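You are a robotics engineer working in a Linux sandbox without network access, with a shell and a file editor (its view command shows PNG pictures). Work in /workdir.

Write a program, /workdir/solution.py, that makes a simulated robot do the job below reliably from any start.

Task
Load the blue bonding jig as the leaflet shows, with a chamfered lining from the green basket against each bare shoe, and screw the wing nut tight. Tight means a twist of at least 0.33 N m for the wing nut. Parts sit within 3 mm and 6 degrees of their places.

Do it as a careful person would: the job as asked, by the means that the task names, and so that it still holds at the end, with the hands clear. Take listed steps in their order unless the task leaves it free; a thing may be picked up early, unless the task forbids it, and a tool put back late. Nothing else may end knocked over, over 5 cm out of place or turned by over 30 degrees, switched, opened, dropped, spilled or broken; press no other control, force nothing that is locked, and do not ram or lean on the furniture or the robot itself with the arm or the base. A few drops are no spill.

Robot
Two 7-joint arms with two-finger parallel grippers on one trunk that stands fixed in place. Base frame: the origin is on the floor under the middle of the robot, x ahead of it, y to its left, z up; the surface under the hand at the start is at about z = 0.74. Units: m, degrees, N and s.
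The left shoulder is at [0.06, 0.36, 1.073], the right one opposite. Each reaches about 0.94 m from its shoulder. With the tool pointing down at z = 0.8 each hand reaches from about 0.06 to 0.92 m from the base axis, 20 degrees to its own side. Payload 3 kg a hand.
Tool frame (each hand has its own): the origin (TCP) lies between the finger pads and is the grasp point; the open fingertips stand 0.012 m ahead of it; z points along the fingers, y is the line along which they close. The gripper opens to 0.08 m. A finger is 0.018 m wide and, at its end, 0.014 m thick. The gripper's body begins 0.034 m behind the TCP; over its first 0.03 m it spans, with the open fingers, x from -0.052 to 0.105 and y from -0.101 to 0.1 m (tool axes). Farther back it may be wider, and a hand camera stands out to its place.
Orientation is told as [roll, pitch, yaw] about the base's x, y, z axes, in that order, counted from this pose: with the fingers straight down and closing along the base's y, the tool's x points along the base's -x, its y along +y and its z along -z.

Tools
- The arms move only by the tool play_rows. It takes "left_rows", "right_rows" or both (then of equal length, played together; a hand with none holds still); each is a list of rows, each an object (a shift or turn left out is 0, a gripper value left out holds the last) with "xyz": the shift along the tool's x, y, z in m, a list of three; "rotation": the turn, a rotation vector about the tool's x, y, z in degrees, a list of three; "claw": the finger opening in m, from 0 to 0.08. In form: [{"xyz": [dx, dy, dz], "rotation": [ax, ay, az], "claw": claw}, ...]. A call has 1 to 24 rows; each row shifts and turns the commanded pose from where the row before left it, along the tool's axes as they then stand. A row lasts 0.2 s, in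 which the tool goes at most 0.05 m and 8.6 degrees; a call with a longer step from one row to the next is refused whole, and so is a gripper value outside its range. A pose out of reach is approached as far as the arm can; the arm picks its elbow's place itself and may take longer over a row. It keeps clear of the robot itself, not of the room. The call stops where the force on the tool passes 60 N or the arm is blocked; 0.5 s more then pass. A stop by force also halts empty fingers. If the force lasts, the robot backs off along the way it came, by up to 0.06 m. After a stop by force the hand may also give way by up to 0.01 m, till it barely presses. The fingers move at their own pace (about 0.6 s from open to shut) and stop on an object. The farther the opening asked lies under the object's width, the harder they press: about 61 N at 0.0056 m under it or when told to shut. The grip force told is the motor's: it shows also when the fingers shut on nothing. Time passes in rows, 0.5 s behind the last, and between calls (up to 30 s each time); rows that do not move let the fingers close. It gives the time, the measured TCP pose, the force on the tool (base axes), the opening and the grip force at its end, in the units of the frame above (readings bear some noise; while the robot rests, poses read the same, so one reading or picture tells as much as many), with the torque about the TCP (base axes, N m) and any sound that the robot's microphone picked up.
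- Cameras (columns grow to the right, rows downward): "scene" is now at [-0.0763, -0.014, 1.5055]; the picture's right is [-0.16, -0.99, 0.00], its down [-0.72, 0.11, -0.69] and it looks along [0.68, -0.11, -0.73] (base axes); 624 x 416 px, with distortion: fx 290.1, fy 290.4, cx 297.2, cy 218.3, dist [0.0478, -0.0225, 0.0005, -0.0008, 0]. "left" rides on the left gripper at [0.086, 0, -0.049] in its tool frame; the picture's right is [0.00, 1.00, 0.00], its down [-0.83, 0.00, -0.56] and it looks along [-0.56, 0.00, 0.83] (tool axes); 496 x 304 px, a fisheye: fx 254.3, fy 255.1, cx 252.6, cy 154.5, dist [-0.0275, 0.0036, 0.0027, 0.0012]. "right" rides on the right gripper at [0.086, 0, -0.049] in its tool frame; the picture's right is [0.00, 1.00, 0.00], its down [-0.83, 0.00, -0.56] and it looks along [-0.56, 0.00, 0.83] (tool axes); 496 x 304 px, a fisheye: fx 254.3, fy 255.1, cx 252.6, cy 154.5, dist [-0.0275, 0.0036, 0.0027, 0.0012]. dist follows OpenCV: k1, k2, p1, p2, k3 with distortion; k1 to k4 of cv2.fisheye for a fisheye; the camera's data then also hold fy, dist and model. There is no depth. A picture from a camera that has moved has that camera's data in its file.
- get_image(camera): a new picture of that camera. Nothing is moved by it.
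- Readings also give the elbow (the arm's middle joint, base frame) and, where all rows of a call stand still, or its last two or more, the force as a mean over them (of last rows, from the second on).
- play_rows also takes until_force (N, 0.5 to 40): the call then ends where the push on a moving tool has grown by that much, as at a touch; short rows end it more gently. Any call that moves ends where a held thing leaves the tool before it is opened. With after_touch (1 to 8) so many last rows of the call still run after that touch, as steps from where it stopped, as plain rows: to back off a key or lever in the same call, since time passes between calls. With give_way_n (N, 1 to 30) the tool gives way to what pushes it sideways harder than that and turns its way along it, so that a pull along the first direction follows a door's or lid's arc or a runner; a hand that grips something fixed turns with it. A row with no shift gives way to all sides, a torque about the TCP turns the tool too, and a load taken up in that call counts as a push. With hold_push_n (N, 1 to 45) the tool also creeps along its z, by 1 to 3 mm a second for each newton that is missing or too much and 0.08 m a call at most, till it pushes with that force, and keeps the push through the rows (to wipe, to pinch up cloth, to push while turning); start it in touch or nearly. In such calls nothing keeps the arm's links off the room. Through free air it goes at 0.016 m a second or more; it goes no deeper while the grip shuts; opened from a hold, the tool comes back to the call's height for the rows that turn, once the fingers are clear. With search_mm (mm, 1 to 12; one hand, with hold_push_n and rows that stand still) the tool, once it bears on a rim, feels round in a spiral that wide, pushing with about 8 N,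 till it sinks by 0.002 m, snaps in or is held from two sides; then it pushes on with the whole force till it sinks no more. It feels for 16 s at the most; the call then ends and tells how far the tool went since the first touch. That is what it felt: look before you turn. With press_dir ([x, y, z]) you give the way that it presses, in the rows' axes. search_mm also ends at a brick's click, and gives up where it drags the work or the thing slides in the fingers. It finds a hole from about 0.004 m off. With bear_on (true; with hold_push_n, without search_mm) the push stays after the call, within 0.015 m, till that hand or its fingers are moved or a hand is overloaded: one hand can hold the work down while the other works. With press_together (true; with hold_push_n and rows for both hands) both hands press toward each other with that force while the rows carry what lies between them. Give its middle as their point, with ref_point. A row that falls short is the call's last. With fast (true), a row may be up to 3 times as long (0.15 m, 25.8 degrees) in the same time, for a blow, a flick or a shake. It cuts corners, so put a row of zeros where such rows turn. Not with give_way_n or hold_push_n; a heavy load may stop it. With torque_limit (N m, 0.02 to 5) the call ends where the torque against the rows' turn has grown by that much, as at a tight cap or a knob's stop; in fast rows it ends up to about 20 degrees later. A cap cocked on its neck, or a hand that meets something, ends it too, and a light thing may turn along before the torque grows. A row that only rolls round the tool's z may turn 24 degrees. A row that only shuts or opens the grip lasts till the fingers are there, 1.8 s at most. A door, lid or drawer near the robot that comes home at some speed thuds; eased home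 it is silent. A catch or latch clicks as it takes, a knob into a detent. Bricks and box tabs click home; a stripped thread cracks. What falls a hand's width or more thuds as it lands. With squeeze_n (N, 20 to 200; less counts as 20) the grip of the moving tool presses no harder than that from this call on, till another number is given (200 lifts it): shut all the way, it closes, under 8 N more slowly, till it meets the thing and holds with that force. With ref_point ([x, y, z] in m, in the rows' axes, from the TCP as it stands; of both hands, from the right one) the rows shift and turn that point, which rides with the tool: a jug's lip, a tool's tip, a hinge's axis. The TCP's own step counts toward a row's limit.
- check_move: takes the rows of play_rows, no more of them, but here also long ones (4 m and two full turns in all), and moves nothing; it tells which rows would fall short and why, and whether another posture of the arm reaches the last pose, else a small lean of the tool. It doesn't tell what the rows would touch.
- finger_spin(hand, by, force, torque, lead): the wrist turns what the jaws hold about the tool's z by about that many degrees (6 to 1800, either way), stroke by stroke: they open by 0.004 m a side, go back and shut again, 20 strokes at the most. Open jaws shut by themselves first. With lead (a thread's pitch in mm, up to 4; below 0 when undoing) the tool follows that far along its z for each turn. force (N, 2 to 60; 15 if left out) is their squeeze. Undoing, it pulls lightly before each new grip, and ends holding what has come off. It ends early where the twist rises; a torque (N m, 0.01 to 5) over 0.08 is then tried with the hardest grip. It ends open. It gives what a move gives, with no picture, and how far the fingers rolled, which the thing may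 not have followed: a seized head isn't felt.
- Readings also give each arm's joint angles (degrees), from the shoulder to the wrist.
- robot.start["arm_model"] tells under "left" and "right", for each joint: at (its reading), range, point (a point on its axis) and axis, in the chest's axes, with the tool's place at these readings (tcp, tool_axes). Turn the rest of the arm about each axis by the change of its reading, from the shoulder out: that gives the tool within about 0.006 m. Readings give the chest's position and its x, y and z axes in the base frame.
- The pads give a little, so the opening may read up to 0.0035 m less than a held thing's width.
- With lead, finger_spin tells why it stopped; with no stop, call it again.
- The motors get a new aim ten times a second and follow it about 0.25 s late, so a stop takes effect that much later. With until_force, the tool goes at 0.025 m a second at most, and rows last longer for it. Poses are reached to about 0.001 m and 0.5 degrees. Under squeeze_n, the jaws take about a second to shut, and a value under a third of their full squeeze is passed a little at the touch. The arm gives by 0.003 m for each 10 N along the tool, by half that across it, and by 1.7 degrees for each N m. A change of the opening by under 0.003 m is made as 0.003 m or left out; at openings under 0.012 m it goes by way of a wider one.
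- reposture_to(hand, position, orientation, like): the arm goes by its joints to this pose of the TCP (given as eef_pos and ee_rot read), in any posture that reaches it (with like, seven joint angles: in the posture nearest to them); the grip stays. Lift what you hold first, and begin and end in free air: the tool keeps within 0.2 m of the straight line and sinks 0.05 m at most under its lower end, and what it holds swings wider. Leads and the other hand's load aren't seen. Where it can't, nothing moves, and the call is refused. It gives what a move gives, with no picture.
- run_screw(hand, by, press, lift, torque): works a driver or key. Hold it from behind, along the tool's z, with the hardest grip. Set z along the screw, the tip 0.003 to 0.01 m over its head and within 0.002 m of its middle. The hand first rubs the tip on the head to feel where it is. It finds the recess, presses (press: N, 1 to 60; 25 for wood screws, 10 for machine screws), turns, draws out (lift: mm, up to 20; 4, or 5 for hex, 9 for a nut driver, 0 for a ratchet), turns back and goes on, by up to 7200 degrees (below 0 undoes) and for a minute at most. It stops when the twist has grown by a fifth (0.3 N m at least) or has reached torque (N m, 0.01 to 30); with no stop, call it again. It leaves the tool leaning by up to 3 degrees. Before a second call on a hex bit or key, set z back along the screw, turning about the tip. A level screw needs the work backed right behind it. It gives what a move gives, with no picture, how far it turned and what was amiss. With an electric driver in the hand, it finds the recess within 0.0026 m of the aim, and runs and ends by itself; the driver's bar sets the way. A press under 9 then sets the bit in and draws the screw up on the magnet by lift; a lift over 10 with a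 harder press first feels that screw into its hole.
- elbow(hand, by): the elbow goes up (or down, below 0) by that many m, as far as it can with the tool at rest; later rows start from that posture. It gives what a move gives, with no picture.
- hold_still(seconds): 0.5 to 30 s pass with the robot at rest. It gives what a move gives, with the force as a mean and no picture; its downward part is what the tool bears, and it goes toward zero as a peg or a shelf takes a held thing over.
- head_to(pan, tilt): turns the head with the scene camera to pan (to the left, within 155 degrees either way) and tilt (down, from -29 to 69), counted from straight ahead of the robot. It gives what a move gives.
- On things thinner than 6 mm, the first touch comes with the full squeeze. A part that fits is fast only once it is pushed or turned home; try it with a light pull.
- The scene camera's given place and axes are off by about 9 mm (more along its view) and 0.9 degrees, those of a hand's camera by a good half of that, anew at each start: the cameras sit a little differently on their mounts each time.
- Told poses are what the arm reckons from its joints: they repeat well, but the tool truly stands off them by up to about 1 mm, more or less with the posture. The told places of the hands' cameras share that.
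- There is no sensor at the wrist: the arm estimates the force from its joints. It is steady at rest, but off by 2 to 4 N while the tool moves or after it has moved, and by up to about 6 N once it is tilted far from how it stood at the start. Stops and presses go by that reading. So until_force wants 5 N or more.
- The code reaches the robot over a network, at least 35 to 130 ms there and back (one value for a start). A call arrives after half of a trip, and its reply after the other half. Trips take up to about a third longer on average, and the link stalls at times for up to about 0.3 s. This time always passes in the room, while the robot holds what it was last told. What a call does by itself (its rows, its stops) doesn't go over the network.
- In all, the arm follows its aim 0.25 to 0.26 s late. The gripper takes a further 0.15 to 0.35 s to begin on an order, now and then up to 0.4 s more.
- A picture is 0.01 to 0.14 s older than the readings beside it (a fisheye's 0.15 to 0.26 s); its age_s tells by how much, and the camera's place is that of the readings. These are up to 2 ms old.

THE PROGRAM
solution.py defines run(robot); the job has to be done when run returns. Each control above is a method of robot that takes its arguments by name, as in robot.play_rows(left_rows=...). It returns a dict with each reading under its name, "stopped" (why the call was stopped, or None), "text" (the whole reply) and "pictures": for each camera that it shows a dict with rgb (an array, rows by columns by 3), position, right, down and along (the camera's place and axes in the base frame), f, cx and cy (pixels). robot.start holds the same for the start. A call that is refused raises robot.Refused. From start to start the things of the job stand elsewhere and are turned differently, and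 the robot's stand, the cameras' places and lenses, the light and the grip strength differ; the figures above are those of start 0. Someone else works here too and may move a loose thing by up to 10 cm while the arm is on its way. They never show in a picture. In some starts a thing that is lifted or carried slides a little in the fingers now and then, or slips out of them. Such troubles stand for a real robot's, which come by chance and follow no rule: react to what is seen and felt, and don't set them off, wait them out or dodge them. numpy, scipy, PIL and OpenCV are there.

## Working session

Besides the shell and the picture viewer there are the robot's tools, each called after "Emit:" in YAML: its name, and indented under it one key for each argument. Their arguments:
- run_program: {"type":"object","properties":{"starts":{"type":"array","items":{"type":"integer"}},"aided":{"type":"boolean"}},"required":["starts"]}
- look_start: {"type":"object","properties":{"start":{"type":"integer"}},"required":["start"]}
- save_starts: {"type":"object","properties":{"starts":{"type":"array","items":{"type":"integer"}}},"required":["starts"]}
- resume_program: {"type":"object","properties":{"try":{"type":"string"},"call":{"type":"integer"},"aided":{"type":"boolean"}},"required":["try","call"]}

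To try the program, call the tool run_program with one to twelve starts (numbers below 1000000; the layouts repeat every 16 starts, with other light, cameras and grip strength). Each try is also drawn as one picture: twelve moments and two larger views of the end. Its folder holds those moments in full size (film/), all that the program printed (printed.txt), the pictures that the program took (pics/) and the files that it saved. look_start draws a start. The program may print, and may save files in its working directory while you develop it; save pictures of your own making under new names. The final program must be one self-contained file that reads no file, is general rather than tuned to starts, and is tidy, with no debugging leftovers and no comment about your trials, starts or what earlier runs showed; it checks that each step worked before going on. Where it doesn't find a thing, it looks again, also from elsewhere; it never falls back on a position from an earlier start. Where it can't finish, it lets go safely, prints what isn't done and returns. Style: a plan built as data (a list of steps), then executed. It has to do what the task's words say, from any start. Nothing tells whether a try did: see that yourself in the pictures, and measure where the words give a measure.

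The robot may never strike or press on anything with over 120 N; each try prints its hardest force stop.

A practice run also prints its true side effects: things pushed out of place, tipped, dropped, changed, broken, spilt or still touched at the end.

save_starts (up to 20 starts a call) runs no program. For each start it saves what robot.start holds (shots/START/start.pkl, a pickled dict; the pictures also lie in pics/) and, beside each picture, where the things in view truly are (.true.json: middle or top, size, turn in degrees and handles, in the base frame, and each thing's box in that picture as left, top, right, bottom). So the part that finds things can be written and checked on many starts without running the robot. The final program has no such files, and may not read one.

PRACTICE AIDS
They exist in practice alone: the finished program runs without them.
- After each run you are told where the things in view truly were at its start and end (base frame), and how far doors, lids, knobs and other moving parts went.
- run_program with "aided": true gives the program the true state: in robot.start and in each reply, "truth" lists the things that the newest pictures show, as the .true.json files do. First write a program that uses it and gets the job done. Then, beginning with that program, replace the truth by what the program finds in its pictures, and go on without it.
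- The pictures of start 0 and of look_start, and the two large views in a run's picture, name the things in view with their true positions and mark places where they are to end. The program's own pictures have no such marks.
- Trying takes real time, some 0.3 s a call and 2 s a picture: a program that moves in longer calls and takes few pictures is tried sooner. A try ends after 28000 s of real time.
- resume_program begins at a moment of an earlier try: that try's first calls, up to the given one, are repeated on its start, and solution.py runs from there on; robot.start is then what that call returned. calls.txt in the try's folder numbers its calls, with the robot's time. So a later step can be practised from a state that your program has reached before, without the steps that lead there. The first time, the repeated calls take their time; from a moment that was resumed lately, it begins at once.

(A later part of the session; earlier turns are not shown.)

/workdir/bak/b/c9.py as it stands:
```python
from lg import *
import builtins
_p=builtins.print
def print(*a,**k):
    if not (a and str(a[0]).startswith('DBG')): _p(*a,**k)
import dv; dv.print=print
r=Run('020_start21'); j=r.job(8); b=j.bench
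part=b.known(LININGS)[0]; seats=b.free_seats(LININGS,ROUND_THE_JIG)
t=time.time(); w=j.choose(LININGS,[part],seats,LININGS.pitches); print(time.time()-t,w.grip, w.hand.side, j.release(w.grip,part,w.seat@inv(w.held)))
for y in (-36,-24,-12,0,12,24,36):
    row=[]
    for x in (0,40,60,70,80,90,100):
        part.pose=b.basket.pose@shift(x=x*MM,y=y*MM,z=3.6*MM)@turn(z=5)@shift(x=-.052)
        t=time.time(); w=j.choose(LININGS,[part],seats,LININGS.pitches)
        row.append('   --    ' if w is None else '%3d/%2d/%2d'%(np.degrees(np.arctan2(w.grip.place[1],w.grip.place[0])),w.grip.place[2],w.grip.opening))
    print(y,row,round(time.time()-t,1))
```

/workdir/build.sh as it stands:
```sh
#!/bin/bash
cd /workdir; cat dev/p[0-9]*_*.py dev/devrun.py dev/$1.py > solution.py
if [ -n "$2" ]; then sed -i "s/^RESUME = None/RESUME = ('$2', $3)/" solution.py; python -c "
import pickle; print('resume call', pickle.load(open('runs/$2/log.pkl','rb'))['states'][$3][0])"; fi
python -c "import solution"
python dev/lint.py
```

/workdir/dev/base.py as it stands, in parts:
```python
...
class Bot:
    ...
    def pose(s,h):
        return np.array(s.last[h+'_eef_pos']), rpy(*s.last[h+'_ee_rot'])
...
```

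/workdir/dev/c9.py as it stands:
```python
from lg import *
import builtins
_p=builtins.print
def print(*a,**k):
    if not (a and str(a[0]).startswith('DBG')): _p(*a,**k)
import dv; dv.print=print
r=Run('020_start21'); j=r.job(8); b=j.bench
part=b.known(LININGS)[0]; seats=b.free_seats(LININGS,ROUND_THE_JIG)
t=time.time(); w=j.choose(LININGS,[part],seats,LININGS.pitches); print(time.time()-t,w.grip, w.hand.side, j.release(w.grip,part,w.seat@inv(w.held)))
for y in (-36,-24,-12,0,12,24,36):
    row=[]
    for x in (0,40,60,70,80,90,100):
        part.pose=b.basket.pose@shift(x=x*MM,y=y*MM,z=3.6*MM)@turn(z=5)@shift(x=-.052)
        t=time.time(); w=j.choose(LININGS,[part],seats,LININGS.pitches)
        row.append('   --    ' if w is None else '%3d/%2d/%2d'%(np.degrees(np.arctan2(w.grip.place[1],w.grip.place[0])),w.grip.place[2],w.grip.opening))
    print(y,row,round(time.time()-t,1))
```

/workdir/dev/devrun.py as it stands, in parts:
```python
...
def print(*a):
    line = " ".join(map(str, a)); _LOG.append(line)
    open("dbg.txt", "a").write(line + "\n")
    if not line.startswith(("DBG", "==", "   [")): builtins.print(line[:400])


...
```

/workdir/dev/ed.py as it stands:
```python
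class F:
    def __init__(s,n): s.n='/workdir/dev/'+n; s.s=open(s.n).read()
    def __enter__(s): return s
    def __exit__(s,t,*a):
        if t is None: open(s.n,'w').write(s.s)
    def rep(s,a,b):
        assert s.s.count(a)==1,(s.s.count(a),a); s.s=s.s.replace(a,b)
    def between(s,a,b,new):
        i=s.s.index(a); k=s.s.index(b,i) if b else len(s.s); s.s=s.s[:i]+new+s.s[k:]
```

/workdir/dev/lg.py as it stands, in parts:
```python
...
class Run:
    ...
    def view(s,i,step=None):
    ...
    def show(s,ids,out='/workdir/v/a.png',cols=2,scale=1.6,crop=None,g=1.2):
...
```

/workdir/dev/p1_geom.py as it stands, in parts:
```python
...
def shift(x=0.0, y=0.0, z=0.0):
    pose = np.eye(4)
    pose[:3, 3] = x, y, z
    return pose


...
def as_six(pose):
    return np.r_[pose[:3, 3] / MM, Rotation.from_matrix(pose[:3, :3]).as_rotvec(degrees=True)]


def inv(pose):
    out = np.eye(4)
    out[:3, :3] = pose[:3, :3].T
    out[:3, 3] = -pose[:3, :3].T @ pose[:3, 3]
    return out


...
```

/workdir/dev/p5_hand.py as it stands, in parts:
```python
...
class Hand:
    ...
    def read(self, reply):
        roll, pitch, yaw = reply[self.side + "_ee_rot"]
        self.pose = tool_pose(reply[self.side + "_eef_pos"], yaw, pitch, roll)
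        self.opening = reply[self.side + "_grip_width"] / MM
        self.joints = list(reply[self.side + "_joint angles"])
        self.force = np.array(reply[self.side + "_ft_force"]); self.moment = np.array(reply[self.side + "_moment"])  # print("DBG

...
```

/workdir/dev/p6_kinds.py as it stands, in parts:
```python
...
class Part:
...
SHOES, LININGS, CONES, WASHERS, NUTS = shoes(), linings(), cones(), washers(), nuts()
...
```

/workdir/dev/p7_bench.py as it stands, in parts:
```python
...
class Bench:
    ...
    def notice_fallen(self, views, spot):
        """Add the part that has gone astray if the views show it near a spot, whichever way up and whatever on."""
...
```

Emit:
run_program:
  starts: [53,61,62,63,64,65,66,67]

```text
start 53: the program ran to its end; ended at 578 s after 319 calls; force stops 0; side effects: none; picture: runs/043_start53/film.png
truly, at the start (base frame, m): clamp ring middle [0.711, -0.201, 0.752], turned 86.0 degrees; spreader cone middle [0.575, -0.163, 0.758], turned -96.0 degrees; chamfered lining middle [0.506, 0.184, 0.758], turned -4.0 degrees; bare clutch shoe middle [0.45, -0.087, 0.755], turned 121.0 degrees; chamfered lining middle [0.561, 0.196, 0.758], turned 3.0 degrees; bare clutch shoe middle [0.45, -0.169, 0.755], turned -60.0 degrees; chamfered lining middle [0.616, 0.188, 0.758], turned 10.0 degrees; bare clutch shoe middle [0.476, -0.27, 0.755], turned 147.0 degrees; thick washer middle [0.422, -0.005, 0.759], turned 111.0 degrees; wing nut middle [0.667, 0.021, 0.756], turned -47.0 degrees; green basket middle [0.563, 0.191, 0.783], turned 2.0 degrees; red-taped bundle middle [0.601, -0.333, 0.755], turned 85.0 degrees; blue-taped bundle middle [0.727, -0.371, 0.755], turned -93.0 degrees; brown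 mailer left inner wall middle [0.571, -0.437, 0.746], turned to 0.0 degrees (shut 90.0, open 0.0); washer rest middle [0.422, -0.005, 0.751], turned -69.0 degrees; brown mailer left wall top middle [0.574, -0.468, 0.746], turned to 0.0 degrees (shut 90.0, open 0.0)
truly, at the end (base frame, m): clamp ring middle [0.573, 0.019, 0.766], turned 107.0 degrees; spreader cone middle [0.574, 0.019, 0.779], turned -74.0 degrees; chamfered lining middle [0.527, 0.014, 0.769], turned -174.0 degrees; bare clutch shoe middle [0.586, 0.049, 0.769], turned 65.0 degrees; chamfered lining middle [0.593, 0.062, 0.769], turned 65.0 degrees; bare clutch shoe middle [0.593, -0.008, 0.769], turned -53.0 degrees; chamfered lining middle [0.601, -0.019, 0.769], turned -53.0 degrees; bare clutch shoe middle [0.542, 0.016, 0.769], turned -174.0 degrees; thick washer middle [0.573, 0.019, 0.794], turned 100.0 degrees; wing nut middle [0.573, 0.019, 0.807], turned 167.0 degrees; brown mailer front wall middle [0.505, -0.632, 0.746], turned to 0.0 degrees (shut 90.0, open 0.0); brown mailer right front ear middle [0.519, -0.751, 0.746], turned to -0.0 degrees (shut 90.0, open 0.0); brown mailer left front ear middle [0.493, -0.514, 0.746], turned to -0.0 degrees (shut 90.0, open 0.0); brown mailer middle [0.591, -0.623, 0.746], turned -84.0 degrees
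truly, parts that move: brown mailer left inner wall turns from 90 (shut) to 0 (open) degrees: 0 at the start, 0 to 0 on the way, 0 at the end; brown mailer left wall top turns from 90 (shut) to 0 (open) degrees: 0 at the start, 0 to 0 on the way, 0 at the end; brown mailer front wall turns from 90 (shut) to 0 (open) degrees: 0 at the start, 0 to 0 on the way, 0 at the end; brown mailer right front ear turns from 90 (shut) to 0 (open) degrees: -0 at the start, -0 to -0 on the way, -0 at the end; brown mailer left front ear turns from 90 (shut) to 0 (open) degrees: -0 at the start, -0 to -0 on the way, -0 at the end; brown mailer left outer wall turns from 90 (shut) to 0 (open) degrees: 0 at the start, 0 to 0 on the way, 0 at the end; brown mailer left back ear turns from 90 (shut) to 0 (open) degrees: 0 at the start, 0 to 0 on the way, 0 at the end
Trouble: the spreader cone has moved.
ALL DONE

start 61: the program ran to its end; ended at 557 s after 294 calls; force stops 0; side effects: none; picture: runs/043_start61/film.png
truly, at the start (base frame, m): clamp ring middle [0.836, -0.003, 0.752], turned -117.0 degrees; spreader cone middle [0.658, 0.194, 0.759], turned 93.0 degrees; chamfered lining middle [0.39, 0.173, 0.758], turned 41.0 degrees; bare clutch shoe middle [0.649, -0.043, 0.755], turned 115.0 degrees; chamfered lining middle [0.42, 0.22, 0.758], turned 48.0 degrees; bare clutch shoe middle [0.698, -0.119, 0.755], turned -42.0 degrees; chamfered lining middle [0.465, 0.254, 0.758], turned 55.0 degrees; bare clutch shoe middle [0.766, -0.158, 0.755], turned -41.0 degrees; thick washer middle [0.496, 0.045, 0.759], turned 129.0 degrees; wing nut middle [0.735, 0.136, 0.757], turned 8.0 degrees; washer rest middle [0.496, 0.045, 0.751], turned -51.0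 degrees; green basket middle [0.425, 0.218, 0.783], turned 47.0 degrees
truly, at the end (base frame, m): clamp ring middle [0.635, 0.077, 0.766], turned -166.0 degrees; spreader cone middle [0.636, 0.078, 0.779], turned 80.0 degrees; chamfered lining middle [0.604, 0.041, 0.769], turned -130.0 degrees; bare clutch shoe middle [0.625, 0.109, 0.77], turned 108.0 degrees; chamfered lining middle [0.62, 0.123, 0.769], turned 109.0 degrees; bare clutch shoe middle [0.667, 0.071, 0.769], turned -13.0 degrees; chamfered lining middle [0.68, 0.068, 0.769], turned -13.0 degrees; bare clutch shoe middle [0.614, 0.054, 0.769], turned -132.0 degrees; thick washer middle [0.635, 0.078, 0.794], turned -96.0 degrees; wing nut middle [0.635, 0.078, 0.808], turned -1.0 degrees; door lever middle [0.545, 0.872, 1.026], turned to -0.0 degrees (shut 0.0, open 40.0); door middle [0.332, 1.067, 1.004], turned to 0.0 degrees (shut 0.0, open 100.0)
truly, parts that move: door lever turns from 0 (shut) to 40 (open) degrees: -0 at the start, -0 to -0 on the way, -0 at the end; door turns from 0 (shut) to 100 (open) degrees: 0 at the start, 0 to 0 on the way, 0 at the end; brown mailer left inner wall turns from 90 (shut) to 0 (open) degrees: 0 at the start, 0 to 0 on the way, 0 at the end; brown mailer left wall top turns from 90 (shut) to 0 (open) degrees: 0 at the start, 0 to 0 on the way, 0 at the end; brown mailer left outer wall turns from 90 (shut) to 0 (open) degrees: 0 at the start, 0 to 0 on the way, 0 at the end; brown mailer left front ear turns from 90 (shut) to 0 (open) degrees: -0 at the start, -0 to -0 on the way, -0 at the end; brown mailer left back ear turns from 90 (shut) to 0 (open) degrees: 0 at the start, 0 to 0 on the way, 0 at the end
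ALL DONE

start 62: the program ran to its end; ended at 893 s after 346 calls; force stops 0; side effects: none; picture: runs/043_start62/film.png
truly, at the start (base frame, m): clamp ring middle [0.592, -0.239, 0.749], turned -45.0 degrees; spreader cone middle [0.617, 0.044, 0.755], turned 65.0 degrees; chamfered lining middle [0.444, 0.215, 0.755], turned -5.0 degrees; bare clutch shoe middle [0.424, -0.167, 0.752], turned -89.0 degrees; chamfered lining middle [0.499, 0.226, 0.755], turned 2.0 degrees; bare clutch shoe middle [0.349, -0.213, 0.752], turned -1.0 degrees; chamfered lining middle [0.554, 0.217, 0.755], turned 9.0 degrees; bare clutch shoe middle [0.437, -0.274, 0.752], turned 135.0 degrees; thick washer middle [0.371, -0.075, 0.756], turned 96.0 degrees; wing nut middle [0.64, -0.086, 0.753], turned -50.0 degrees; washer rest middle [0.371, -0.075, 0.748], turned -84.0 degrees; green basket middle [0.5, 0.221, 0.78], turned 1.0 degrees; red-taped bundle middle [0.471, -0.367, 0.752], turned 77.0 degrees; leaflet middle [0.811, 0.084, 0.874], turned -94.0 degrees; blue-taped bundle middle [0.591, -0.421, 0.752], turned -101.0 degrees
truly, at the end (base frame, m): clamp ring middle [0.489, -0.014, 0.763], turned -15.0 degrees; spreader cone middle [0.49, -0.014, 0.776], turned 33.0 degrees; chamfered lining middle [0.442, -0.013, 0.765], turned 180.0 degrees; bare clutch shoe middle [0.505, -0.043, 0.766], turned -62.0 degrees; chamfered lining middle [0.513, 0.027, 0.765], turned 59.0 degrees; bare clutch shoe middle [0.506, 0.014, 0.766], turned 59.0 degrees; chamfered lining middle [0.511, -0.057, 0.765], turned -62.0 degrees; bare clutch shoe middle [0.457, -0.014, 0.766], turned 179.0 degrees; thick washer middle [0.49, -0.015, 0.791],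 turned 99.0 degrees; wing nut middle [0.49, -0.015, 0.813], turned 148.0 degrees; brown mailer front wall middle [0.336, -0.651, 0.743], turned to 0.0 degrees (shut 90.0, open 0.0); brown mailer right front ear middle [0.335, -0.77, 0.743], turned to -0.0 degrees (shut 90.0, open 0.0); brown mailer middle [0.424, -0.653, 0.743], turned -91.0 degrees; brown mailer left front ear middle [0.34, -0.532, 0.743], turned to -0.0 degrees (shut 90.0, open 0.0); brown mailer right outer wall middle [0.421, -0.778, 0.743], turned to 0.0 degrees (shut 90.0, open 0.0); brown mailer left outer wall middle [0.426, -0.528, 0.743], turned to 0.0 degrees (shut 90.0, open 0.0)
truly, parts that move: brown mailer front wall turns from 90 (shut) to 0 (open) degrees: 0 at the start, 0 to 0 on the way, 0 at the end; brown mailer right front ear turns from 90 (shut) to 0 (open) degrees: -0 at the start, -0 to -0 on the way, -0 at the end; brown mailer left front ear turns from 90 (shut) to 0 (open) degrees: -0 at the start, -0 to -0 on the way, -0 at the end; brown mailer right outer wall turns from 90 (shut) to 0 (open) degrees: 0 at the start, 0 to 0 on the way, 0 at the end; brown mailer left outer wall turns from 90 (shut) to 0 (open) degrees: 0 at the start, 0 to 0 on the way, 0 at the end; brown mailer left inner wall turns from 90 (shut) to 0 (open) degrees: 0 at the start, 0 to 0 on the way, 0 at the end; brown mailer left wall top turns from 90 (shut) to 0 (open) degrees: 0 at the start, 0 to 0 on the way, 0 at the end; brown mailer left lid wing turns from 90 (shut) to 0 (open) degrees: 0 at the start, 0 to 0 on the way, 0 at the end
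Trouble: the right arm was held up: stopped in row 5 (right hand): the held thing left the tool; the commanded pose is now the measured one.
Trouble: no wing nut was found.
NOT DONE start the wing nut on its thread

start 63: the program ran to its end; ended at 647 s after 338 calls; force stops 0; side effects: none; picture: runs/043_start63/film.png
truly, at the start (base frame, m): clamp ring middle [0.882, -0.054, 0.748], turned -66.0 degrees; spreader cone middle [0.727, 0.146, 0.754], turned 80.0 degrees; chamfered lining middle [0.454, 0.135, 0.754], turned 36.0 degrees; bare clutch shoe middle [0.707, -0.081, 0.751], turned -76.0 degrees; chamfered lining middle [0.489, 0.179, 0.754], turned 43.0 degrees; bare clutch shoe middle [0.629, -0.148, 0.751], turned 58.0 degrees; chamfered lining middle [0.537, 0.208, 0.754], turned 50.0 degrees; bare clutch shoe middle [0.776, -0.202, 0.751], turned -154.0 degrees; thick washer middle [0.548, -0.068, 0.755], turned 144.0 degrees; wing nut middle [0.792, 0.054, 0.752], turned -76.0 degrees; green basket middle [0.493, 0.177, 0.779], turned 42.0 degrees; leaflet middle [0.822, 0.32, 0.874], turned -41.0 degrees; washer rest middle [0.548, -0.068, 0.747], turned -36.0 degrees
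truly, at the end (base frame, m): clamp ring middle [0.665, 0.023, 0.762], turned -126.0 degrees; spreader cone middle [0.665, 0.022, 0.775], turned 64.0 degrees; chamfered lining middle [0.631, -0.01, 0.765], turned -136.0 degrees; bare clutch shoe middle [0.696, 0.014, 0.765], turned -16.0 degrees; chamfered lining middle [0.653, 0.068, 0.765], turned 107.0 degrees; bare clutch shoe middle [0.657, 0.054, 0.765], turned 103.0 degrees; chamfered lining middle [0.711, 0.01, 0.765], turned -16.0 degrees; bare clutch shoe middle [0.642, 0.0, 0.765], turned -136.0 degrees; thick washer middle [0.665, 0.023, 0.79], turned 95.0 degrees; wing nut middle [0.665, 0.022, 0.803], turned -13.0 degrees; door lever middle [0.626, 0.821, 1.022], turned to -0.0 degrees (shut 0.0, open 40.0); door middle [0.426, 1.028, 1.0], turned to 0.0 degrees (shut 0.0, open 100.0)
truly, parts that move: door lever turns from 0 (shut) to 40 (open) degrees: -0 at the start, -0 to -0 on the way, -0 at the end; door turns from 0 (shut) to 100 (open) degrees: 0 at the start, 0 to 0 on the way, 0 at the end; brown mailer left inner wall turns from 90 (shut) to 0 (open) degrees: 0 at the start, 0 to 0 on the way, 0 at the end; brown mailer left wall top turns from 90 (shut) to 0 (open) degrees: 0 at the start, 0 to 0 on the way, 0 at the end; brown mailer left outer wall turns from 90 (shut) to 0 (open) degrees: 0 at the start, 0 to 0 on the way, 0 at the end; brown mailer left back ear turns from 90 (shut) to 0 (open) degrees: 0 at the start, 0 to 0 on the way, 0 at the end
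Trouble: the grip missed the lining.
ALL DONE

start 64: the program ran to its end; ended at 590 s after 321 calls; force stops 0; side effects: none; picture: runs/043_start64/film.png
truly, at the start (base frame, m): clamp ring middle [0.894, -0.17, 0.747], turned -131.0 degrees; spreader cone middle [0.707, 0.011, 0.754], turned -70.0 degrees; chamfered lining middle [0.475, 0.066, 0.753], turned 30.0 degrees; bare clutch shoe middle [0.585, -0.26, 0.75], turned 168.0 degrees; chamfered lining middle [0.514, 0.107, 0.753], turned 37.0 degrees; bare clutch shoe middle [0.658, -0.307, 0.75], turned -68.0 degrees; chamfered lining middle [0.565, 0.13, 0.753], turned 44.0 degrees; bare clutch shoe middle [0.756, -0.259, 0.75], turned -137.0 degrees; thick washer middle [0.52, -0.146, 0.754], turned 112.0 degrees; wing nut middle [0.769, -0.09, 0.751], turned 95.0 degrees; green basket middle [0.518, 0.103, 0.778], turned 36.0 degrees; washer rest middle [0.52, -0.146, 0.746], turned -68.0 degrees; leaflet middle [0.934, 0.132, 0.873], turned -46.0 degrees; red-taped bundle middle [0.88, -0.347, 0.75], turned -59.0 degrees; door lever middle [0.637, 0.717, 1.021], turned to -0.0 degrees (shut 0.0, open 40.0)
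truly, at the end (base frame, m): clamp ring middle [0.652, -0.083, 0.761], turned -143.0 degrees; spreader cone middle [0.653, -0.083, 0.774], turned -88.0 degrees; chamfered lining middle [0.618, -0.114, 0.764], turned -139.0 degrees; bare clutch shoe middle [0.646, -0.051, 0.764], turned 103.0 degrees; chamfered lining middle [0.642, -0.037, 0.764], turned 103.0 degrees; bare clutch shoe middle [0.683, -0.092, 0.764], turned -18.0 degrees; chamfered lining middle [0.697, -0.097, 0.764], turned -19.0 degrees; bare clutch shoe middle [0.629, -0.105, 0.764], turned -137.0 degrees; thick washer middle [0.652, -0.084, 0.789], turned 108.0 degrees; wing nut middle [0.652, -0.083, 0.802], turned -113.0 degrees; door middle [0.443, 0.93, 0.999], turned to 0.0 degrees (shut 0.0, open 100.0); door lever middle [0.637, 0.717, 1.021], turned to -0.0 degrees (shut 0.0, open 40.0)
truly, parts that move: door lever turns from 0 (shut) to 40 (open) degrees: -0 at the start, -0 to -0 on the way, -0 at the end; door turns from 0 (shut) to 100 (open) degrees: 0 at the start, 0 to 0 on the way, 0 at the end; brown mailer left inner wall turns from 90 (shut) to 0 (open) degrees: 0 at the start, 0 to 0 on the way, 0 at the end; brown mailer left wall top turns from 90 (shut) to 0 (open) degrees: 0 at the start, 0 to 0 on the way, 0 at the end; brown mailer left outer wall turns from 90 (shut) to 0 (open) degrees: 0 at the start, 0 to 0 on the way, 0 at the end; brown mailer left back ear turns from 90 (shut) to 0 (open) degrees: 0 at the start, 0 to 0 on the way, 0 at the end
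Trouble: the right arm was held up: stopped in row 6 (right hand): the held thing left the tool; the commanded pose is now the measured one.
Trouble: the right arm was held up: stopped in row 3 (right hand): the held thing left the tool; the commanded pose is now the measured one.
ALL DONE

start 65: the program ran to its end; ended at 549 s after 287 calls; force stops 0; side effects: none; picture: runs/043_start65/film.png
truly, at the start (base frame, m): clamp ring middle [0.876, -0.027, 0.75], turned 146.0 degrees; spreader cone middle [0.736, 0.161, 0.756], turned 49.0 degrees; chamfered lining middle [0.49, 0.114, 0.756], turned 47.0 degrees; bare clutch shoe middle [0.7, -0.133, 0.753], turned -176.0 degrees; chamfered lining middle [0.515, 0.164, 0.756], turned 54.0 degrees; bare clutch shoe middle [0.832, -0.17, 0.753], turned -55.0 degrees; chamfered lining middle [0.556, 0.202, 0.756], turned 61.0 degrees; bare clutch shoe middle [0.746, -0.231, 0.753], turned -103.0 degrees; thick washer middle [0.6, -0.028, 0.757], turned 144.0 degrees; wing nut middle [0.797, 0.123, 0.755], turned -39.0 degrees; washer rest middle [0.6, -0.028, 0.749], turned -36.0 degrees; green basket middle [0.52, 0.163, 0.781], turned 53.0 degrees; leaflet middle [0.862, 0.307, 0.876], turned -27.0 degrees
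truly, at the end (base frame, m): clamp ring middle [0.706, 0.048, 0.764], turned 110.0 degrees; spreader cone middle [0.706, 0.049, 0.777], turned 25.0 degrees; chamfered lining middle [0.675, 0.011, 0.767], turned -130.0 degrees; bare clutch shoe middle [0.694, 0.079, 0.767], turned 112.0 degrees; chamfered lining middle [0.688, 0.093, 0.767], turned 114.0 degrees; bare clutch shoe middle [0.738, 0.044, 0.767], turned -9.0 degrees; chamfered lining middle [0.752, 0.041, 0.767], turned -9.0 degrees; bare clutch shoe middle [0.687, 0.023, 0.767], turned -128.0 degrees; thick washer middle [0.707, 0.048, 0.792], turned -105.0 degrees; wing nut middle [0.706, 0.049, 0.805], turned -107.0 degrees; door lever middle [0.563, 0.835, 1.024], turned to -0.0 degrees (shut 0.0, open 40.0); door middle [0.337, 1.015, 1.002], turned to 0.0 degrees (shut 0.0, open 100.0)
truly, parts that move: door lever turns from 0 (shut) to 40 (open) degrees: -0 at the start, -0 to -0 on the way, -0 at the end; door turns from 0 (shut) to 100 (open) degrees: 0 at the start, 0 to 0 on the way, 0 at the end; brown mailer left inner wall turns from 90 (shut) to 0 (open) degrees: 0 at the start, 0 to 0 on the way, 0 at the end; brown mailer left wall top turns from 90 (shut) to 0 (open) degrees: 0 at the start, 0 to 0 on the way, 0 at the end; brown mailer left front ear turns from 90 (shut) to 0 (open) degrees: -0 at the start, -0 to -0 on the way, -0 at the end; brown mailer left outer wall turns from 90 (shut) to 0 (open) degrees: 0 at the start, 0 to 0 on the way, 0 at the end
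ALL DONE

start 66: the program ran to its end; ended at 500 s after 273 calls; force stops 0; side effects: none; picture: runs/043_start66/film.png
truly, at the start (base frame, m): clamp ring middle [0.646, -0.174, 0.745], turned 104.0 degrees; spreader cone middle [0.644, 0.066, 0.751], turned -162.0 degrees; chamfered lining middle [0.406, 0.206, 0.751], turned 2.0 degrees; bare clutch shoe middle [0.527, -0.061, 0.748], turned 97.0 degrees; chamfered lining middle [0.46, 0.223, 0.751], turned 9.0 degrees; bare clutch shoe middle [0.393, -0.075, 0.748], turned -7.0 degrees; chamfered lining middle [0.515, 0.221, 0.751], turned 16.0 degrees; bare clutch shoe middle [0.524, -0.235, 0.748], turned -74.0 degrees; thick washer middle [0.363, 0.049, 0.752], turned 83.0 degrees; wing nut middle [0.697, -0.052, 0.749], turned -56.0 degrees; red-taped bundle middle [0.545, -0.305, 0.748], turned -96.0 degrees; green basket middle [0.462, 0.219, 0.776], turned 8.0 degrees; blue-taped bundle middle [0.67, -0.348, 0.748], turned -94.0 degrees; leaflet middle [0.84, 0.146, 0.871], turned -91.0 degrees; brown mailer left inner wall middle [0.514, -0.412, 0.739], turned to 0.0 degrees (shut 90.0, open 0.0); brown mailer left wall top middle [0.517, -0.443, 0.739], turned to 0.0 degrees (shut 90.0, open 0.0)
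truly, at the end (base frame, m): clamp ring middle [0.521, 0.043, 0.759], turned 125.0 degrees; spreader cone middle [0.521, 0.043, 0.772], turned -158.0 degrees; chamfered lining middle [0.475, 0.039, 0.762], turned -176.0 degrees; bare clutch shoe middle [0.534, 0.072, 0.762], turned 66.0 degrees; chamfered lining middle [0.541, 0.086, 0.762], turned 67.0 degrees; bare clutch shoe middle [0.49, 0.04, 0.762], turned -175.0 degrees; chamfered lining middle [0.549, 0.006, 0.762], turned -53.0 degrees; bare clutch shoe middle [0.54, 0.017, 0.762], turned -54.0 degrees; thick washer middle [0.521, 0.043, 0.787], turned 72.0 degrees; wing nut middle [0.521, 0.043, 0.8], turned 79.0 degrees; brown mailer front wall middle [0.445, -0.607, 0.739], turned to 0.0 degrees (shut 90.0, open 0.0); brown mailer right front ear middle [0.458, -0.726, 0.739], turned to -0.0 degrees (shut 90.0, open 0.0); brown mailer left front ear middle [0.435, -0.488, 0.739], turned to -0.0 degrees (shut 90.0, open 0.0); brown mailer middle [0.532, -0.599, 0.739], turned -84.0 degrees; brown mailer right outer wall middle [0.544, -0.723, 0.739], turned to 0.0 degrees (shut 90.0, open 0.0); brown mailer right wall top middle [0.547, -0.754, 0.739], turned to 0.0 degrees (shut 90.0, open 0.0)
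truly, parts that move: brown mailer left inner wall turns from 90 (shut) to 0 (open) degrees: 0 at the start, 0 to 0 on the way, 0 at the end; brown mailer left wall top turns from 90 (shut) to 0 (open) degrees: 0 at the start, 0 to 0 on the way, 0 at the end; brown mailer front wall turns from 90 (shut) to 0 (open) degrees: 0 at the start, 0 to 0 on the way, 0 at the end; brown mailer right front ear turns from 90 (shut) to 0 (open) degrees: -0 at the start, -0 to -0 on the way, -0 at the end; brown mailer left front ear turns from 90 (shut) to 0 (open) degrees: -0 at the start, -0 to -0 on the way, -0 at the end; brown mailer right outer wall turns from 90 (shut) to 0 (open) degrees: 0 at the start, 0 to 0 on the way, 0 at the end; brown mailer right wall top turns from 90 (shut) to 0 (open) degrees: 0 at the start, 0 to 0 on the way, 0 at the end; brown mailer left outer wall turns from 90 (shut) to 0 (open) degrees: 0 at the start, 0 to 0 on the way, 0 at the end
ALL DONE

start 67: the program ran to its end; ended at 543 s after 300 calls; force stops 0; side effects: none; picture: runs/043_start67/film.png
truly, at the start (base frame, m): clamp ring middle [0.567, -0.208, 0.748], turned 20.0 degrees; spreader cone middle [0.651, 0.012, 0.754], turned 90.0 degrees; chamfered lining middle [0.494, 0.207, 0.754], turned -22.0 degrees; bare clutch shoe middle [0.37, -0.127, 0.751], turned -116.0 degrees; chamfered lining middle [0.549, 0.201, 0.754], turned -15.0 degrees; bare clutch shoe middle [0.424, -0.226, 0.751], turned -96.0 degrees; chamfered lining middle [0.599, 0.176, 0.754], turned -8.0 degrees; bare clutch shoe middle [0.33, -0.221, 0.751], turned -162.0 degrees; thick washer middle [0.341, 0.021, 0.755], turned 89.0 degrees; wing nut middle [0.695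, -0.064, 0.752], turned 39.0 degrees; green basket middle [0.549, 0.196, 0.779], turned -16.0 degrees; leaflet middle [0.851, 0.004, 0.873], turned -87.0 degrees; red-taped bundle middle [0.496, -0.36, 0.751], turned 79.0 degrees
truly, at the end (base frame, m): clamp ring middle [0.502, -0.007, 0.762], turned 40.0 degrees; spreader cone middle [0.503, -0.007, 0.775], turned 121.0 degrees; chamfered lining middle [0.456, -0.008, 0.765], turned -180.0 degrees; bare clutch shoe middle [0.47, -0.008, 0.765], turned -180.0 degrees; chamfered lining middle [0.526, 0.034, 0.765], turned 60.0 degrees; bare clutch shoe middle [0.519, -0.035, 0.765], turned -59.0 degrees; chamfered lining middle [0.526, -0.047, 0.765], turned -59.0 degrees; bare clutch shoe middle [0.519, 0.021, 0.765], turned 61.0 degrees; thick washer middle [0.503, -0.008, 0.79], turned 73.0 degrees; wing nut middle [0.502, -0.007, 0.803], turned 174.0 degrees; brown mailer front wall middle [0.372, -0.649, 0.742], turned to 0.0 degrees (shut 90.0, open 0.0); brown mailer right front ear middle [0.374, -0.768, 0.742], turned to -0.0 degrees (shut 90.0, open 0.0); brown mailer left front ear middle [0.371, -0.53, 0.742], turned to -0.0 degrees (shut 90.0, open 0.0); brown mailer middle [0.459, -0.648, 0.742], turned -89.0 degrees; brown mailer right outer wall middle [0.46, -0.773, 0.742], turned to 0.0 degrees (shut 90.0, open 0.0); brown mailer left outer wall middle [0.457, -0.523, 0.742], turned to 0.0 degrees (shut 90.0, open 0.0)
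truly, parts that move: brown mailer front wall turns from 90 (shut) to 0 (open) degrees: 0 at the start, 0 to 0 on the way, 0 at the end; brown mailer right front ear turns from 90 (shut) to 0 (open) degrees: -0 at the start, -0 to -0 on the way, -0 at the end; brown mailer left front ear turns from 90 (shut) to 0 (open) degrees: -0 at the start, -0 to -0 on the way, -0 at the end; brown mailer right outer wall turns from 90 (shut) to 0 (open) degrees: 0 at the start, 0 to 0 on the way, 0 at the end; brown mailer left outer wall turns from 90 (shut) to 0 (open) degrees: 0 at the start, 0 to 0 on the way, 0 at the end; brown mailer left inner wall turns from 90 (shut) to 0 (open) degrees: 0 at the start, 0 to 0 on the way, 0 at the end; brown mailer left wall top turns from 90 (shut) to 0 (open) degrees: 0 at the start, 0 to 0 on the way, 0 at the end; brown mailer left lid wing turns from 90 (shut) to 0 (open) degrees: 0 at the start, 0 to 0 on the way, 0 at the end
Trouble: the lining has moved.
ALL DONE
```

```bash
cd /workdir && sed -n '/== step 11/,$p' runs/043_start62/dbg.txt | grep -v picture | cut -c1-190 | head -50; for s in 53 61 63 64 65 66 67; do echo == $s; grep -A60 "nut started" runs/043_start$s/dbg.txt | grep "stroke\|tight" | tail -5 | cut -c1-100; done
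```

```text
== step 11 start the wing nut on its thread call 206 cpu 62
DBG choose right [0. 0. 8.] 62 lean 0 0 0 0
DBG again wing nut 1.44 [ 0.02 -0.84  0.03 -0.    0.    0.72]
DBG close 0.78 403 [ 0.25  0.19  0.01 -0.    0.   -0.07]
DBG grasp off [-0.03  0.5  -0.02 -0.    0.    0.01] 0.0
DBG width 48.599999999999994
   [218] stopped: stopped in row 5 (right hand): the held thing left the tool; the commanded pose is now the measured one
Trouble: the right arm was held up: stopped in row 5 (right hand): the held thing left the tool; the commanded pose is now the measured one.
DBG fallen 0.00 [522. -58. 777.] 1; 0.00 [527. -67. 779.] 1; 0.00 [519. -59. 784.] 3;
DBG fallen 0.35 [525. -65. 783.] 18; 0.29 [519. -62. 776.] 21; 0.00 [522. -58. 777.] 1;
DBG fallen 0.35 [525. -65. 783.] 18; 0.29 [519. -62. 776.] 21; 0.00 [522. -58. 777.] 1;
DBG fallen 0.69 [390. -90. 753.] 1; 0.63 [390. -89. 752.] 1; 0.56 [385. -59. 753.] 1;
DBG fallen 0.73 [390. -88. 753.] 15; 0.70 [382. -77. 749.] 104; 0.69 [390. -90. 753.] 1;
DBG fallen 0.73 [390. -88. 753.] 15; 0.70 [382. -77. 749.] 104; 0.69 [390. -90. 753.] 1;
DBG fallen 0.56 [526.  18. 773.] 87; 0.49 [519.  24. 772.] 88; 0.47 [526.  15. 772.] 93;
DBG fallen 0.56 [526.  18. 773.] 87; 0.55 [522.  22. 783.] 103; 0.49 [519.  24. 772.] 88;
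DBG fallen 0.56 [526.  18. 773.] 87; 0.55 [522.  22. 783.] 103; 0.50 [523.  21. 772.] 91;
DBG fallen 0.00 [ 519. -343.  774.] 1!; 0.00 [ 521. -336.  777.] 0!; 0.00 [ 519. -335.  781.] 1!;
DBG fallen 0.00 [ 519. -343.  774.] 1!; 0.00 [ 521. -336.  777.] 0!; 0.00 [ 519. -335.  781.] 1!;
DBG fallen 0.00 [ 519. -343.  774.] 1!; 0.00 [ 521. -336.  777.] 0!; 0.00 [ 519. -335.  781.] 1!;
DBG fallen 0.00 [445. -15. 785.] 1; 0.00 [444. -11. 786.] 2; 0.00 [443. -11. 753.] 0!;
DBG fallen 0.00 [445. -15. 785.] 1; 0.00 [444. -11. 786.] 2; 0.00 [443. -11. 753.] 0!;
DBG fallen 0.00 [445. -15. 785.] 1; 0.00 [444. -11. 786.] 2; 0.00 [443. -11. 753.] 0!;
DBG fallen 0.45 [ 458. -354.  755.] 91; 0.42 [ 459. -354.  753.] 90; 0.39 [ 456. -355.  753.] 0;
DBG fallen 0.45 [ 458. -354.  755.] 91; 0.42 [ 459. -354.  753.] 90; 0.42 [ 457. -354.  757.] 105;
DBG fallen 0.63 [ 454. -354.  755.] 89; 0.45 [ 458. -354.  755.] 91; 0.42 [ 459. -354.  753.] 90;
DBG fallen 0.76 [378. -76. 751.] 109; 0.75 [379. -73. 749.] 125; 0.65 [359. -74. 752.] 92;
DBG fallen 0.76 [378. -76. 751.] 109; 0.76 [380. -74. 748.] 117; 0.75 [379. -73. 749.] 125;
DBG fallen 0.76 [378. -76. 751.] 109; 0.76 [380. -74. 748.] 117; 0.75 [379. -73. 749.] 125;
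DBG calibrated left 5 [-5.67  3.75 -4.57  0.13  0.23  0.06] [489.51 -14.94 754.99   0.2    0.04  -1.23]
DBG fallen 0.00 [564. 161. 753.] 4; 0.00 [586. 163. 752.] 1; 0.00 [562. 163. 753.] 1;
DBG fallen 0.00 [564. 161. 753.] 4; 0.00 [586. 163. 752.] 1; 0.00 [562. 163. 753.] 1;
DBG fallen 0.00 [564. 161. 753.] 4; 0.00 [586. 163. 752.] 1; 0.00 [562. 163. 753.] 1;
DBG fallen 0.79 [ 605. -428.  754.] 124; 0.78 [ 617. -419.  751.] 88; 0.77 [ 571. -418.  753.] 2;
DBG fallen 0.81 [ 611. -427.  753.] 20; 0.79 [ 605. -428.  754.] 124; 0.79 [ 609. -425.  761.] 19;
DBG fallen 0.88 [ 609. -425.  759.] 162; 0.84 [ 609. -424.  764.] 119; 0.83 [ 609. -424.  758.] 151;
DBG survey [ 0.64 -0.09  0.74] []
DBG survey [ 0.49 -0.09  0.74] []
DBG survey [0.64 0.21 0.74] []
DBG survey [ 0.64 -0.39  0.74] []
DBG survey [ 0.34 -0.24  0.74] []
DBG survey [ 0.49 -0.39  0.74] []
DBG survey [0.34 0.21 0.74] []
DBG survey [0.64 0.36 0.74] []
DBG survey [0.49 0.36 0.74] []
DBG survey [ 0.34 -0.54  0.74] []
DBG survey [ 0.64 -0.09  0.74] []
DBG survey [0.64 0.06 0.74] []
DBG survey [ 0.64 -0.24  0.74] []
DBG survey [0.49 0.06 0.74] []
== 53
DBG stroke 2.7 181 [-0.6 -1.8 -1.3] [-0.02  0.09  0.08] 19.8
DBG stroke 1.9 179 [ 5.4 -1.6 -1.9] [0.1  0.12 0.28] 18.4
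DBG stroke 1.2 46 [-0.7 -2.4 -0.1] [0.   0.19 0.09] 19.6
DBG stroke 1.0 9 [ 1.8 -2.6 -1.8] [0.33 0.09 0.15] 19.6
DBG tight 0.88 [  0.28  -0.2    0.29  -1.01  -0.62 159.82] 0.4076434413841419
== 61
DBG stroke 1.2 179 [-1.5  1.4 -0.5] [-0.02  0.02  0.07] 20.1
DBG stroke 0.4 179 [-1.6  0.4 -0.7] [ 0.28 -0.21  0.32] 18.8
DBG stroke -0.3 49 [-2.4  0.5  1.1] [ 0.05 -0.07 -0.06] 20.1
DBG stroke -0.5 2 [ 1.1 -0.3  0.6] [ 0.18 -0.02  0.32] 20.1
DBG tight 0.82 [  0.27   0.35   0.65  -1.46  -0.69 131.3 ] 0.7333078698447739
== 63
DBG stroke 1.9 180 [ 0.  -1.   0.5] [ 0.   -0.2  -0.07] 19.8
DBG stroke 1.2 179 [-1.4  0.9  0.2] [-0.09 -0.25  0.26] 18.7
DBG stroke 0.4 48 [-0.2  1.5  0. ] [ 0.   -0.1   0.07] 19.8
DBG stroke 0.2 3 [ 0.3  0.9 -1.8] [ 0.06 -0.26  0.43] 20.2
DBG tight 0.83 [  0.    -0.03   0.34   0.2   -1.07 122.99] 0.39122919449156673
== 64
DBG stroke 1.9 180 [-3.6 -0.8  0.1] [0.34 0.04 0.18] 19.7
DBG stroke 1.1 180 [-3.1 -0.3 -1. ] [0.07 0.06 0.25] 19.7
DBG stroke 0.4 139 [0.3 0.5 1.2] [-0.03  0.18  0.19] 19.4
DBG stroke -0.2 5 [-0.1 -1.6  0.7] [-0.27  0.13  0.48] 19.6
DBG tight 0.82 [ 0.18  0.03  0.67 -1.27  0.88 23.77] 0.7935450053789769
== 65
DBG stroke 2.3 180 [2.2 4.2 0.3] [-0.07  0.27 -0.02] 19.7
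DBG stroke 1.5 180 [-2.9  6.4  1.6] [-0.22  0.14  0.13] 19.7
DBG stroke 0.8 146 [2.1 1.7 0.2] [0.12 0.35 0.16] 20.0
DBG stroke 0.2 11 [1.9 1.3 0.6] [-0.16  0.13  0.35] 20.0
DBG tight 0.82 [ 0.19  0.26  0.39  0.23 -0.88 20.78] 0.43331961459523793
== 66
DBG stroke 2.6 180 [ 7.7  3.8 -1.1] [-0.19  0.14 -0.01] 19.8
DBG stroke 1.8 180 [ 6.2  5.1 -1.4] [-0.06 -0.17  0.03] 19.5
DBG stroke 1.1 141 [ 1.3 -0.9 -0.2] [0.1  0.12 0.16] 19.5
DBG stroke 0.5 6 [ 0.2  1.1 -0.9] [0.09 0.2  0.56] 19.5
DBG tight 0.87 [ 0.23  0.08  0.3  -0.21 -0.53 72.93] 0.3308016307499549
== 67
DBG stroke 1.8 180 [-0.2  4.   0.9] [ 0.14 -0.12 -0.07] 19.8
DBG stroke 1.1 180 [-1.3  4.9 -1.4] [-0.14  0.06 -0.06] 18.7
DBG stroke 0.3 45 [-1.3  1.   3.1] [-0.14  0.17  0.02] 19.4
DBG stroke 0.2 4 [-0.8  1.3 -0.9] [-0.14 -0.26  0.33] 19.8
DBG tight 0.81 [  0.1   -0.22   0.18  -1.2    1.21 172.84] 0.19429511870005184
```

```bash
cd /workdir && sed -n 125,175p dev/p4_find.py; cat dev/lg.py
```

```text
        best[np.linalg.norm(aside / np.where(np.ptp(points, axis=0)[:2] < 0.018, 0.009, 0.028), axis=2) < 1] = -9
    return found


class Space:
    """The room over a piece of the table, with the edges of a hue that views show there and no known body explains."""
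    CELL, HALF, RISE, BORDER, WAYS = 0.002, 60, 17, 34, polar(1, np.arange(0, 360, 45))

    def __init__(self, views, centre, bodies, hues):
        self.views, self.centre, self.edges = views, centre, []
        side = np.arange(-self.HALF - self.BORDER, self.HALF + self.BORDER + 1)
        z, y, x = np.meshgrid(np.arange(self.RISE + self.BORDER), side, side, indexing="ij")
        self.cells = centre + self.CELL * np.stack([x, y, z], -1)
        known = np.zeros(z.shape, bool)
        at = self.index(np.vstack([carry(pose, shape.points) for shape, pose in bodies]))
        known[tuple(at[np.all((at >= 0) & (at < z.shape), 1)].T)] = True
        unknown = ~maximum_filter(known, 3)
        for view in views:
            free = view.usable.copy()
            for shape, pose in view.fingers:
                cv2.fillConvexPoly(free, cv2.convexHull(view.project(carry(pose, shape.points)).astype(np.int32)), 0)
            hued = has_hue(tints(cv2.GaussianBlur(view.rgb, (0, 0), 1.0), view.neutral()), hues).astype(np.uint8)
            field = view.edges(2.0) * (cv2.erode(free, np.ones((9, 9))) & cv2.dilate(hued, np.ones((9, 9))))[..., None]
            found = np.stack([view.sample(view.project(layer), field, cv2.INTER_LINEAR) for layer in self.cells])
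            self.edges.append([(100 * found @ way * unknown).astype(np.int16) for way in self.WAYS])

    def index(self, points):
        return np.round((points - self.cells[0, 0, 0]) / self.CELL).astype(int)[:, ::-1]

    def best_places(self, shape, pose, count):
        """Where a shape, turned as at a pose that stands on the origin, fits all the views best: scores and poses."""
        pose, wide = shift(*self.centre) @ pose, 2 * self.HALF + 1
        scores, tried = np.zeros((self.RISE // 2 + 1, wide, wide), np.int16), 1
        for view, edges in zip(self.views, self.edges):
            points, wanted = expected_edges(view, shape, pose, [], 100)
            tried += len(points)
            cells = self.index(points) - [0, self.HALF, self.HALF]
            for (z, y, x), way in zip(cells, np.argmax(wanted @ self.WAYS.T, 1)):
                scores += edges[way][z:z + self.RISE:2, y:y + wide, x:x + wide]
        for _ in range(count):
            z, y, x = np.unravel_index(scores.argmax(), scores.shape)
            yield scores.max() / tried, shift(*self.CELL * np.array([x - self.HALF, y - self.HALF, 2 * z])) @ pose
            scores[:, max(y - 6, 0):y + 7, max(x - 6, 0):x + 7] = 0


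def colours(view, shape, pose, others):
    """The tints of a thing in a view, and those of the ground close round it."""
    eye, cloud = view.pose[:3, 3], carry(pose, shape.cloud)
    floor = cloud[:, 2].min() - MM
    shadow = (eye + (cloud - eye) * ((floor - eye[2]) / (cloud[:, 2:] - eye[2])))[:, :2]
    low, high = shadow.min(0) - 6 * MM, shadow.max(0) + 6 * MM
from dv import *
exec(open('/workdir/dev/devrun.py').read()); del print
class Fake:
    def __init__(s,start): s.start=start
class Run:
    def __init__(s,name):
        s.name=name
        d=pickle.load(open(glob.glob(f'/workdir/runs/{name}/log.pkl')[0],'rb')); s.log,s.states=d['log'],d['states']
        s.start=unstrip(s.log[0][2])
    def job(s,step=None):
        j=Job(Fake(s.start)); load_state(j,s.states[max(s.states) if step is None else step][1]); return j
    def pics(s): return [i for i,l in enumerate(s.log) if l[0]=='get_image']
    def view(s,i,step=None):
        j=s.job(step); side=s.log[i][1]['camera']; r=unstrip(s.log[i][2])
        if side=='scene': return View(r['pictures'][side])
        h=[h for h in j.hands if h.side==side][0]
        k=i
        while side+'_grip_width' not in s.log[k][2]: k-=1
        h.read(s.log[k][2])
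        class R:
            def get_image(self,camera): return r
        h.robot=R(); return h.look()
    def show(s,ids,out='/workdir/v/a.png',cols=2,scale=1.6,crop=None,g=1.2):
        ims=[]
        for i in ids:
            p=list(unstrip(s.log[i][2])['pictures'].values())[0]['rgb'][:,:,::-1]
            if s.log[i][1].get('camera')!='scene': p=p[::-1,::-1]
            else: p=cv2.resize(p,(496,304))
            if crop: p=p[crop[1]:crop[3],crop[0]:crop[2]]
            p=cv2.resize(gain(p,g),None,fx=scale,fy=scale,interpolation=cv2.INTER_CUBIC); cv2.putText(p,str(i),(4,18),0,0.6,(0,255,255),2); ims.append(p)
        mont(ims,out,cols,1,False)
```

```bash
cd /workdir/dev && cat > e49.py <<'EOF'
from ed import F
with F('p4_find.py') as f:
    f.rep("0.002, 60, 17, 34,", "0.002, 60, 33, 34,")
    f.rep("""        unknown = ~maximum_filter(known, 3)
""", """        unknown, inner = ~maximum_filter(known, 3), slice(self.BORDER, -self.BORDER)
        self.borne = (z <= maximum_filter((z * known).max(0), 25) + 8)[:self.RISE:2, inner, inner]
""")
    f.rep("""        for _ in range(count):
            z, y, x = np.unravel_index(scores.argmax(), scores.shape)
""", """        scores *= self.borne
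        for _ in range(count):
            z, y, x = np.unravel_index(scores.argmax(), scores.shape)
""")
EOF
python e49.py; cd ..; ./build.sh t3; cd dev; cat cs.py; grep -n picture ../runs/043_start62/dbg.txt | awk -F'[][]' '$2>215 && $2<250 {printf "%s ", $2}'; ls cases | head -30; head -30 c33.py
```

```text
unused {'WING'}
exec(open('/workdir/dev/c9.py').read().split("r=Run(")[0])
K={k.name:k for k in (SHOES,RINGS,LININGS,CONES,WASHERS,NUTS,BASKETS)}
def mkview(rec):
    p=dict(rec['pic']); p['rgb']=cv2.imdecode(p['rgb'],-1); v=View(p,rec['mount']); v.tool=rec['tool']; v.i=rec['i']
    v.fingers=[(FINGER,v.tool@turn(z=s)@shift(y=rec['opening']*MM/2)) for s in (0,180)]; return v
def mkbench(s):
    class J: bench=Bench(); hands=[]
    load_state(J,s); return J.bench
def cases(what,pat='*'):
    for f in sorted(glob.glob(f'/workdir/dev/cases/{pat}.pkl')):
        for c in pickle.load(open(f,'rb'))[what]: yield f.split('/')[-1][:-4],c
224 226 228 230 232 234 236 238 240 242 244 246 248 029_start32.pkl
030_start39.pkl
030_start40.pkl
030_start41.pkl
030_start42.pkl
030_start43.pkl
030_start44.pkl
030_start45.pkl
030_start46.pkl
030_start47.pkl
030_start48.pkl
exec(open('c9.py').read().split("r=Run(")[0])
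import os
for d in sorted(glob.glob('/workdir/runs/0[1-9]*')):
    if not os.path.exists(d+'/dbg.txt') or not os.path.exists(d+'/log.pkl'): continue
    if len(sys.argv)>1 and d.split('/')[-1]<sys.argv[1]: continue
    t=open(d+'/dbg.txt').read()
    if 'held thing left' not in t: continue
    L=pickle.load(open(d+'/log.pkl','rb')); log=L['log']; st=L['states']
    table=st[max(st)][1]['table']; jig=st[max(st)][1]['jig'][:3,3]
    for i,(n,kw,r) in enumerate(log):
        if r.get('stopped') and 'held thing' in r['stopped']:
            side='right' if 'right_rows' in kw else 'left'
            k=i-1
            while not (log[k][0]=='play_rows' and len(log[k][1][side+'_rows'])==1 and 'claw' in log[k][1][side+'_rows'][0]): k-=1
            p0=np.array(log[k][2][side+'_eef_pos']); p=np.array(r[side+'_eef_pos'])
            step=max(s for s in st if st[s][0]<i and s<99)
            print(d[14:],'step',step,'call',i,'w',log[k][2][side+'_grip_width'],'dt',round(r['time']-log[k][2]['time'],1),'moved',((p-p0)*1000).round(),'from jig',round(np.linalg.norm((p-jig)[:2])*1000),'open',r[side+'_grip_width'],[l for l in r['text'].splitlines() if 'sound' in l or 'hear' in l])
```

```bash
cd /workdir/dev && export OMP_NUM_THREADS=1 OPENBLAS_NUM_THREADS=1; grep -l "cases('" c*.py; cat > c50.py <<'E'
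exec(open('cs.py').read())
import time
r=Run('043_start62'); j=r.job(); b=j.bench
p=r.log[218][2]['right_eef_pos']; print(p, b.jig[:3,3])
b.astray=Part(NUTS,shift(*p))
for ids in ((224,226,228),(230,232,234),(236,238,240)):
    views=[r.view(i) for i in ids]
    v=views[1]; spot=v.pose[:3,3]+v.pose[:3,2]*(b.table-v.pose[2,3])/v.pose[2,2]; print(spot)
    b.astray=Part(NUTS,shift(*p)); b.loose=[]
    t=time.time(); b.notice_fallen(views,spot); print(time.time()-t,[(as_six(inv(b.jig)@q.pose),q.quality) for q in b.loose])
r.show([226,238])
E
python c50.py
```

```text
c35.py
c36.pyTraceback (most recent call last):
  File "/workdir/dev/c50.py", line 3, in <module>
    r=Run('043_start62'); j=r.job(); b=j.bench
                            ~~~~~^^
  File "/workdir/dev/lg.py", line 11, in job
    j=Job(Fake(s.start)); load_state(j,s.states[max(s.states) if step is None else step][1]); return j
  File "/workdir/dev/p8_job.py", line 28, in __init__
    self.troubles = Trouble, robot.Refused, ValueError, IndexError      # the last two: a fit with nothing to go by
                             ^^^^^^^^^^^^^
AttributeError: 'Fake' object has no attribute 'Refused'
```

```bash
cd /workdir/dev && export OMP_NUM_THREADS=1 OPENBLAS_NUM_THREADS=1; sed -i 's/^class Fake:/class Fake:\n    Refused=KeyError/' lg.py; python c50.py; cat c35.py; echo; cat c36.py
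```

```text
[0.4882, -0.0144, 0.8363] [ 0.49 -0.01  0.76]
[ 0.64 -0.09  0.74]
54.42323541641235 []
[ 0.49 -0.08  0.74]
8.801852703094482 [(array([  0.33,  -0.43,  45.63,  -0.77,  -0.42, 149.78]), np.float64(1.506664834510715))]
[0.64 0.06 0.74]
55.42892861366272 []
exec(open('cs.py').read())
n=0;t=time.time(); sup={}
for name,(rec,kind,g,old,state) in cases('held',sys.argv[1]):
    v,b,k=mkview(rec),mkbench(state),K[kind]; grip=Grip(g[0]@shift(z=-12*MM),*g[1:],0,EXACT)
    new=b.held_in(v,k,grip); n+=1
    S=lambda h: 0 if h is None else round(Match(v,v.pose,k.shape,v.tool@h,b.bodies()+v.fingers,2.0).support(),2)
    X=lambda h: None if h is None else as_six(shift(z=-8*MM)@h@grip.pose@shift(z=8*MM)).round(1)
    sup.setdefault(kind,[]).append(S(new))
    if old is None or new is None or np.abs(X(old)-X(new)).max()>0.7 or S(new)<0.6: print(name,rec['i'],kind,S(old),X(old),'->',S(new),X(new))
print(n,time.time()-t,{k:np.percentile(v,[0,10,50]) for k,v in sup.items()})

exec(open('cs.py').read())
last=None; ims=[]
for name,(recs,spot,state) in cases('fallen',sys.argv[1]):
    key=(name,state['astray'][1].tobytes())
    if len(sys.argv)>2:
        if str(recs[0]['i']) not in sys.argv[2:]: continue
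    elif key==last: continue
    last=key
    b=mkbench(state); vs=[mkview(r) for r in recs]; k=b.astray.kind; lines=[]
    dv.print=lambda *a: lines.append(' '.join(map(str,a[1:3])))
    t=time.time(); b.notice_fallen(vs,spot)
    tr={(tuple(x['centre']),x['tilt']) for r in recs for x in r['truth'] or [] if k.name.split()[-1]==x['name'].split()[-1] and np.linalg.norm(x['centre']-spot)<0.15}
    print(name,recs[0]['i'],k.name,round(time.time()-t),'s',' | '.join(lines).replace('  ',' '),tr if len(tr)==1 else '',flush=True)
```

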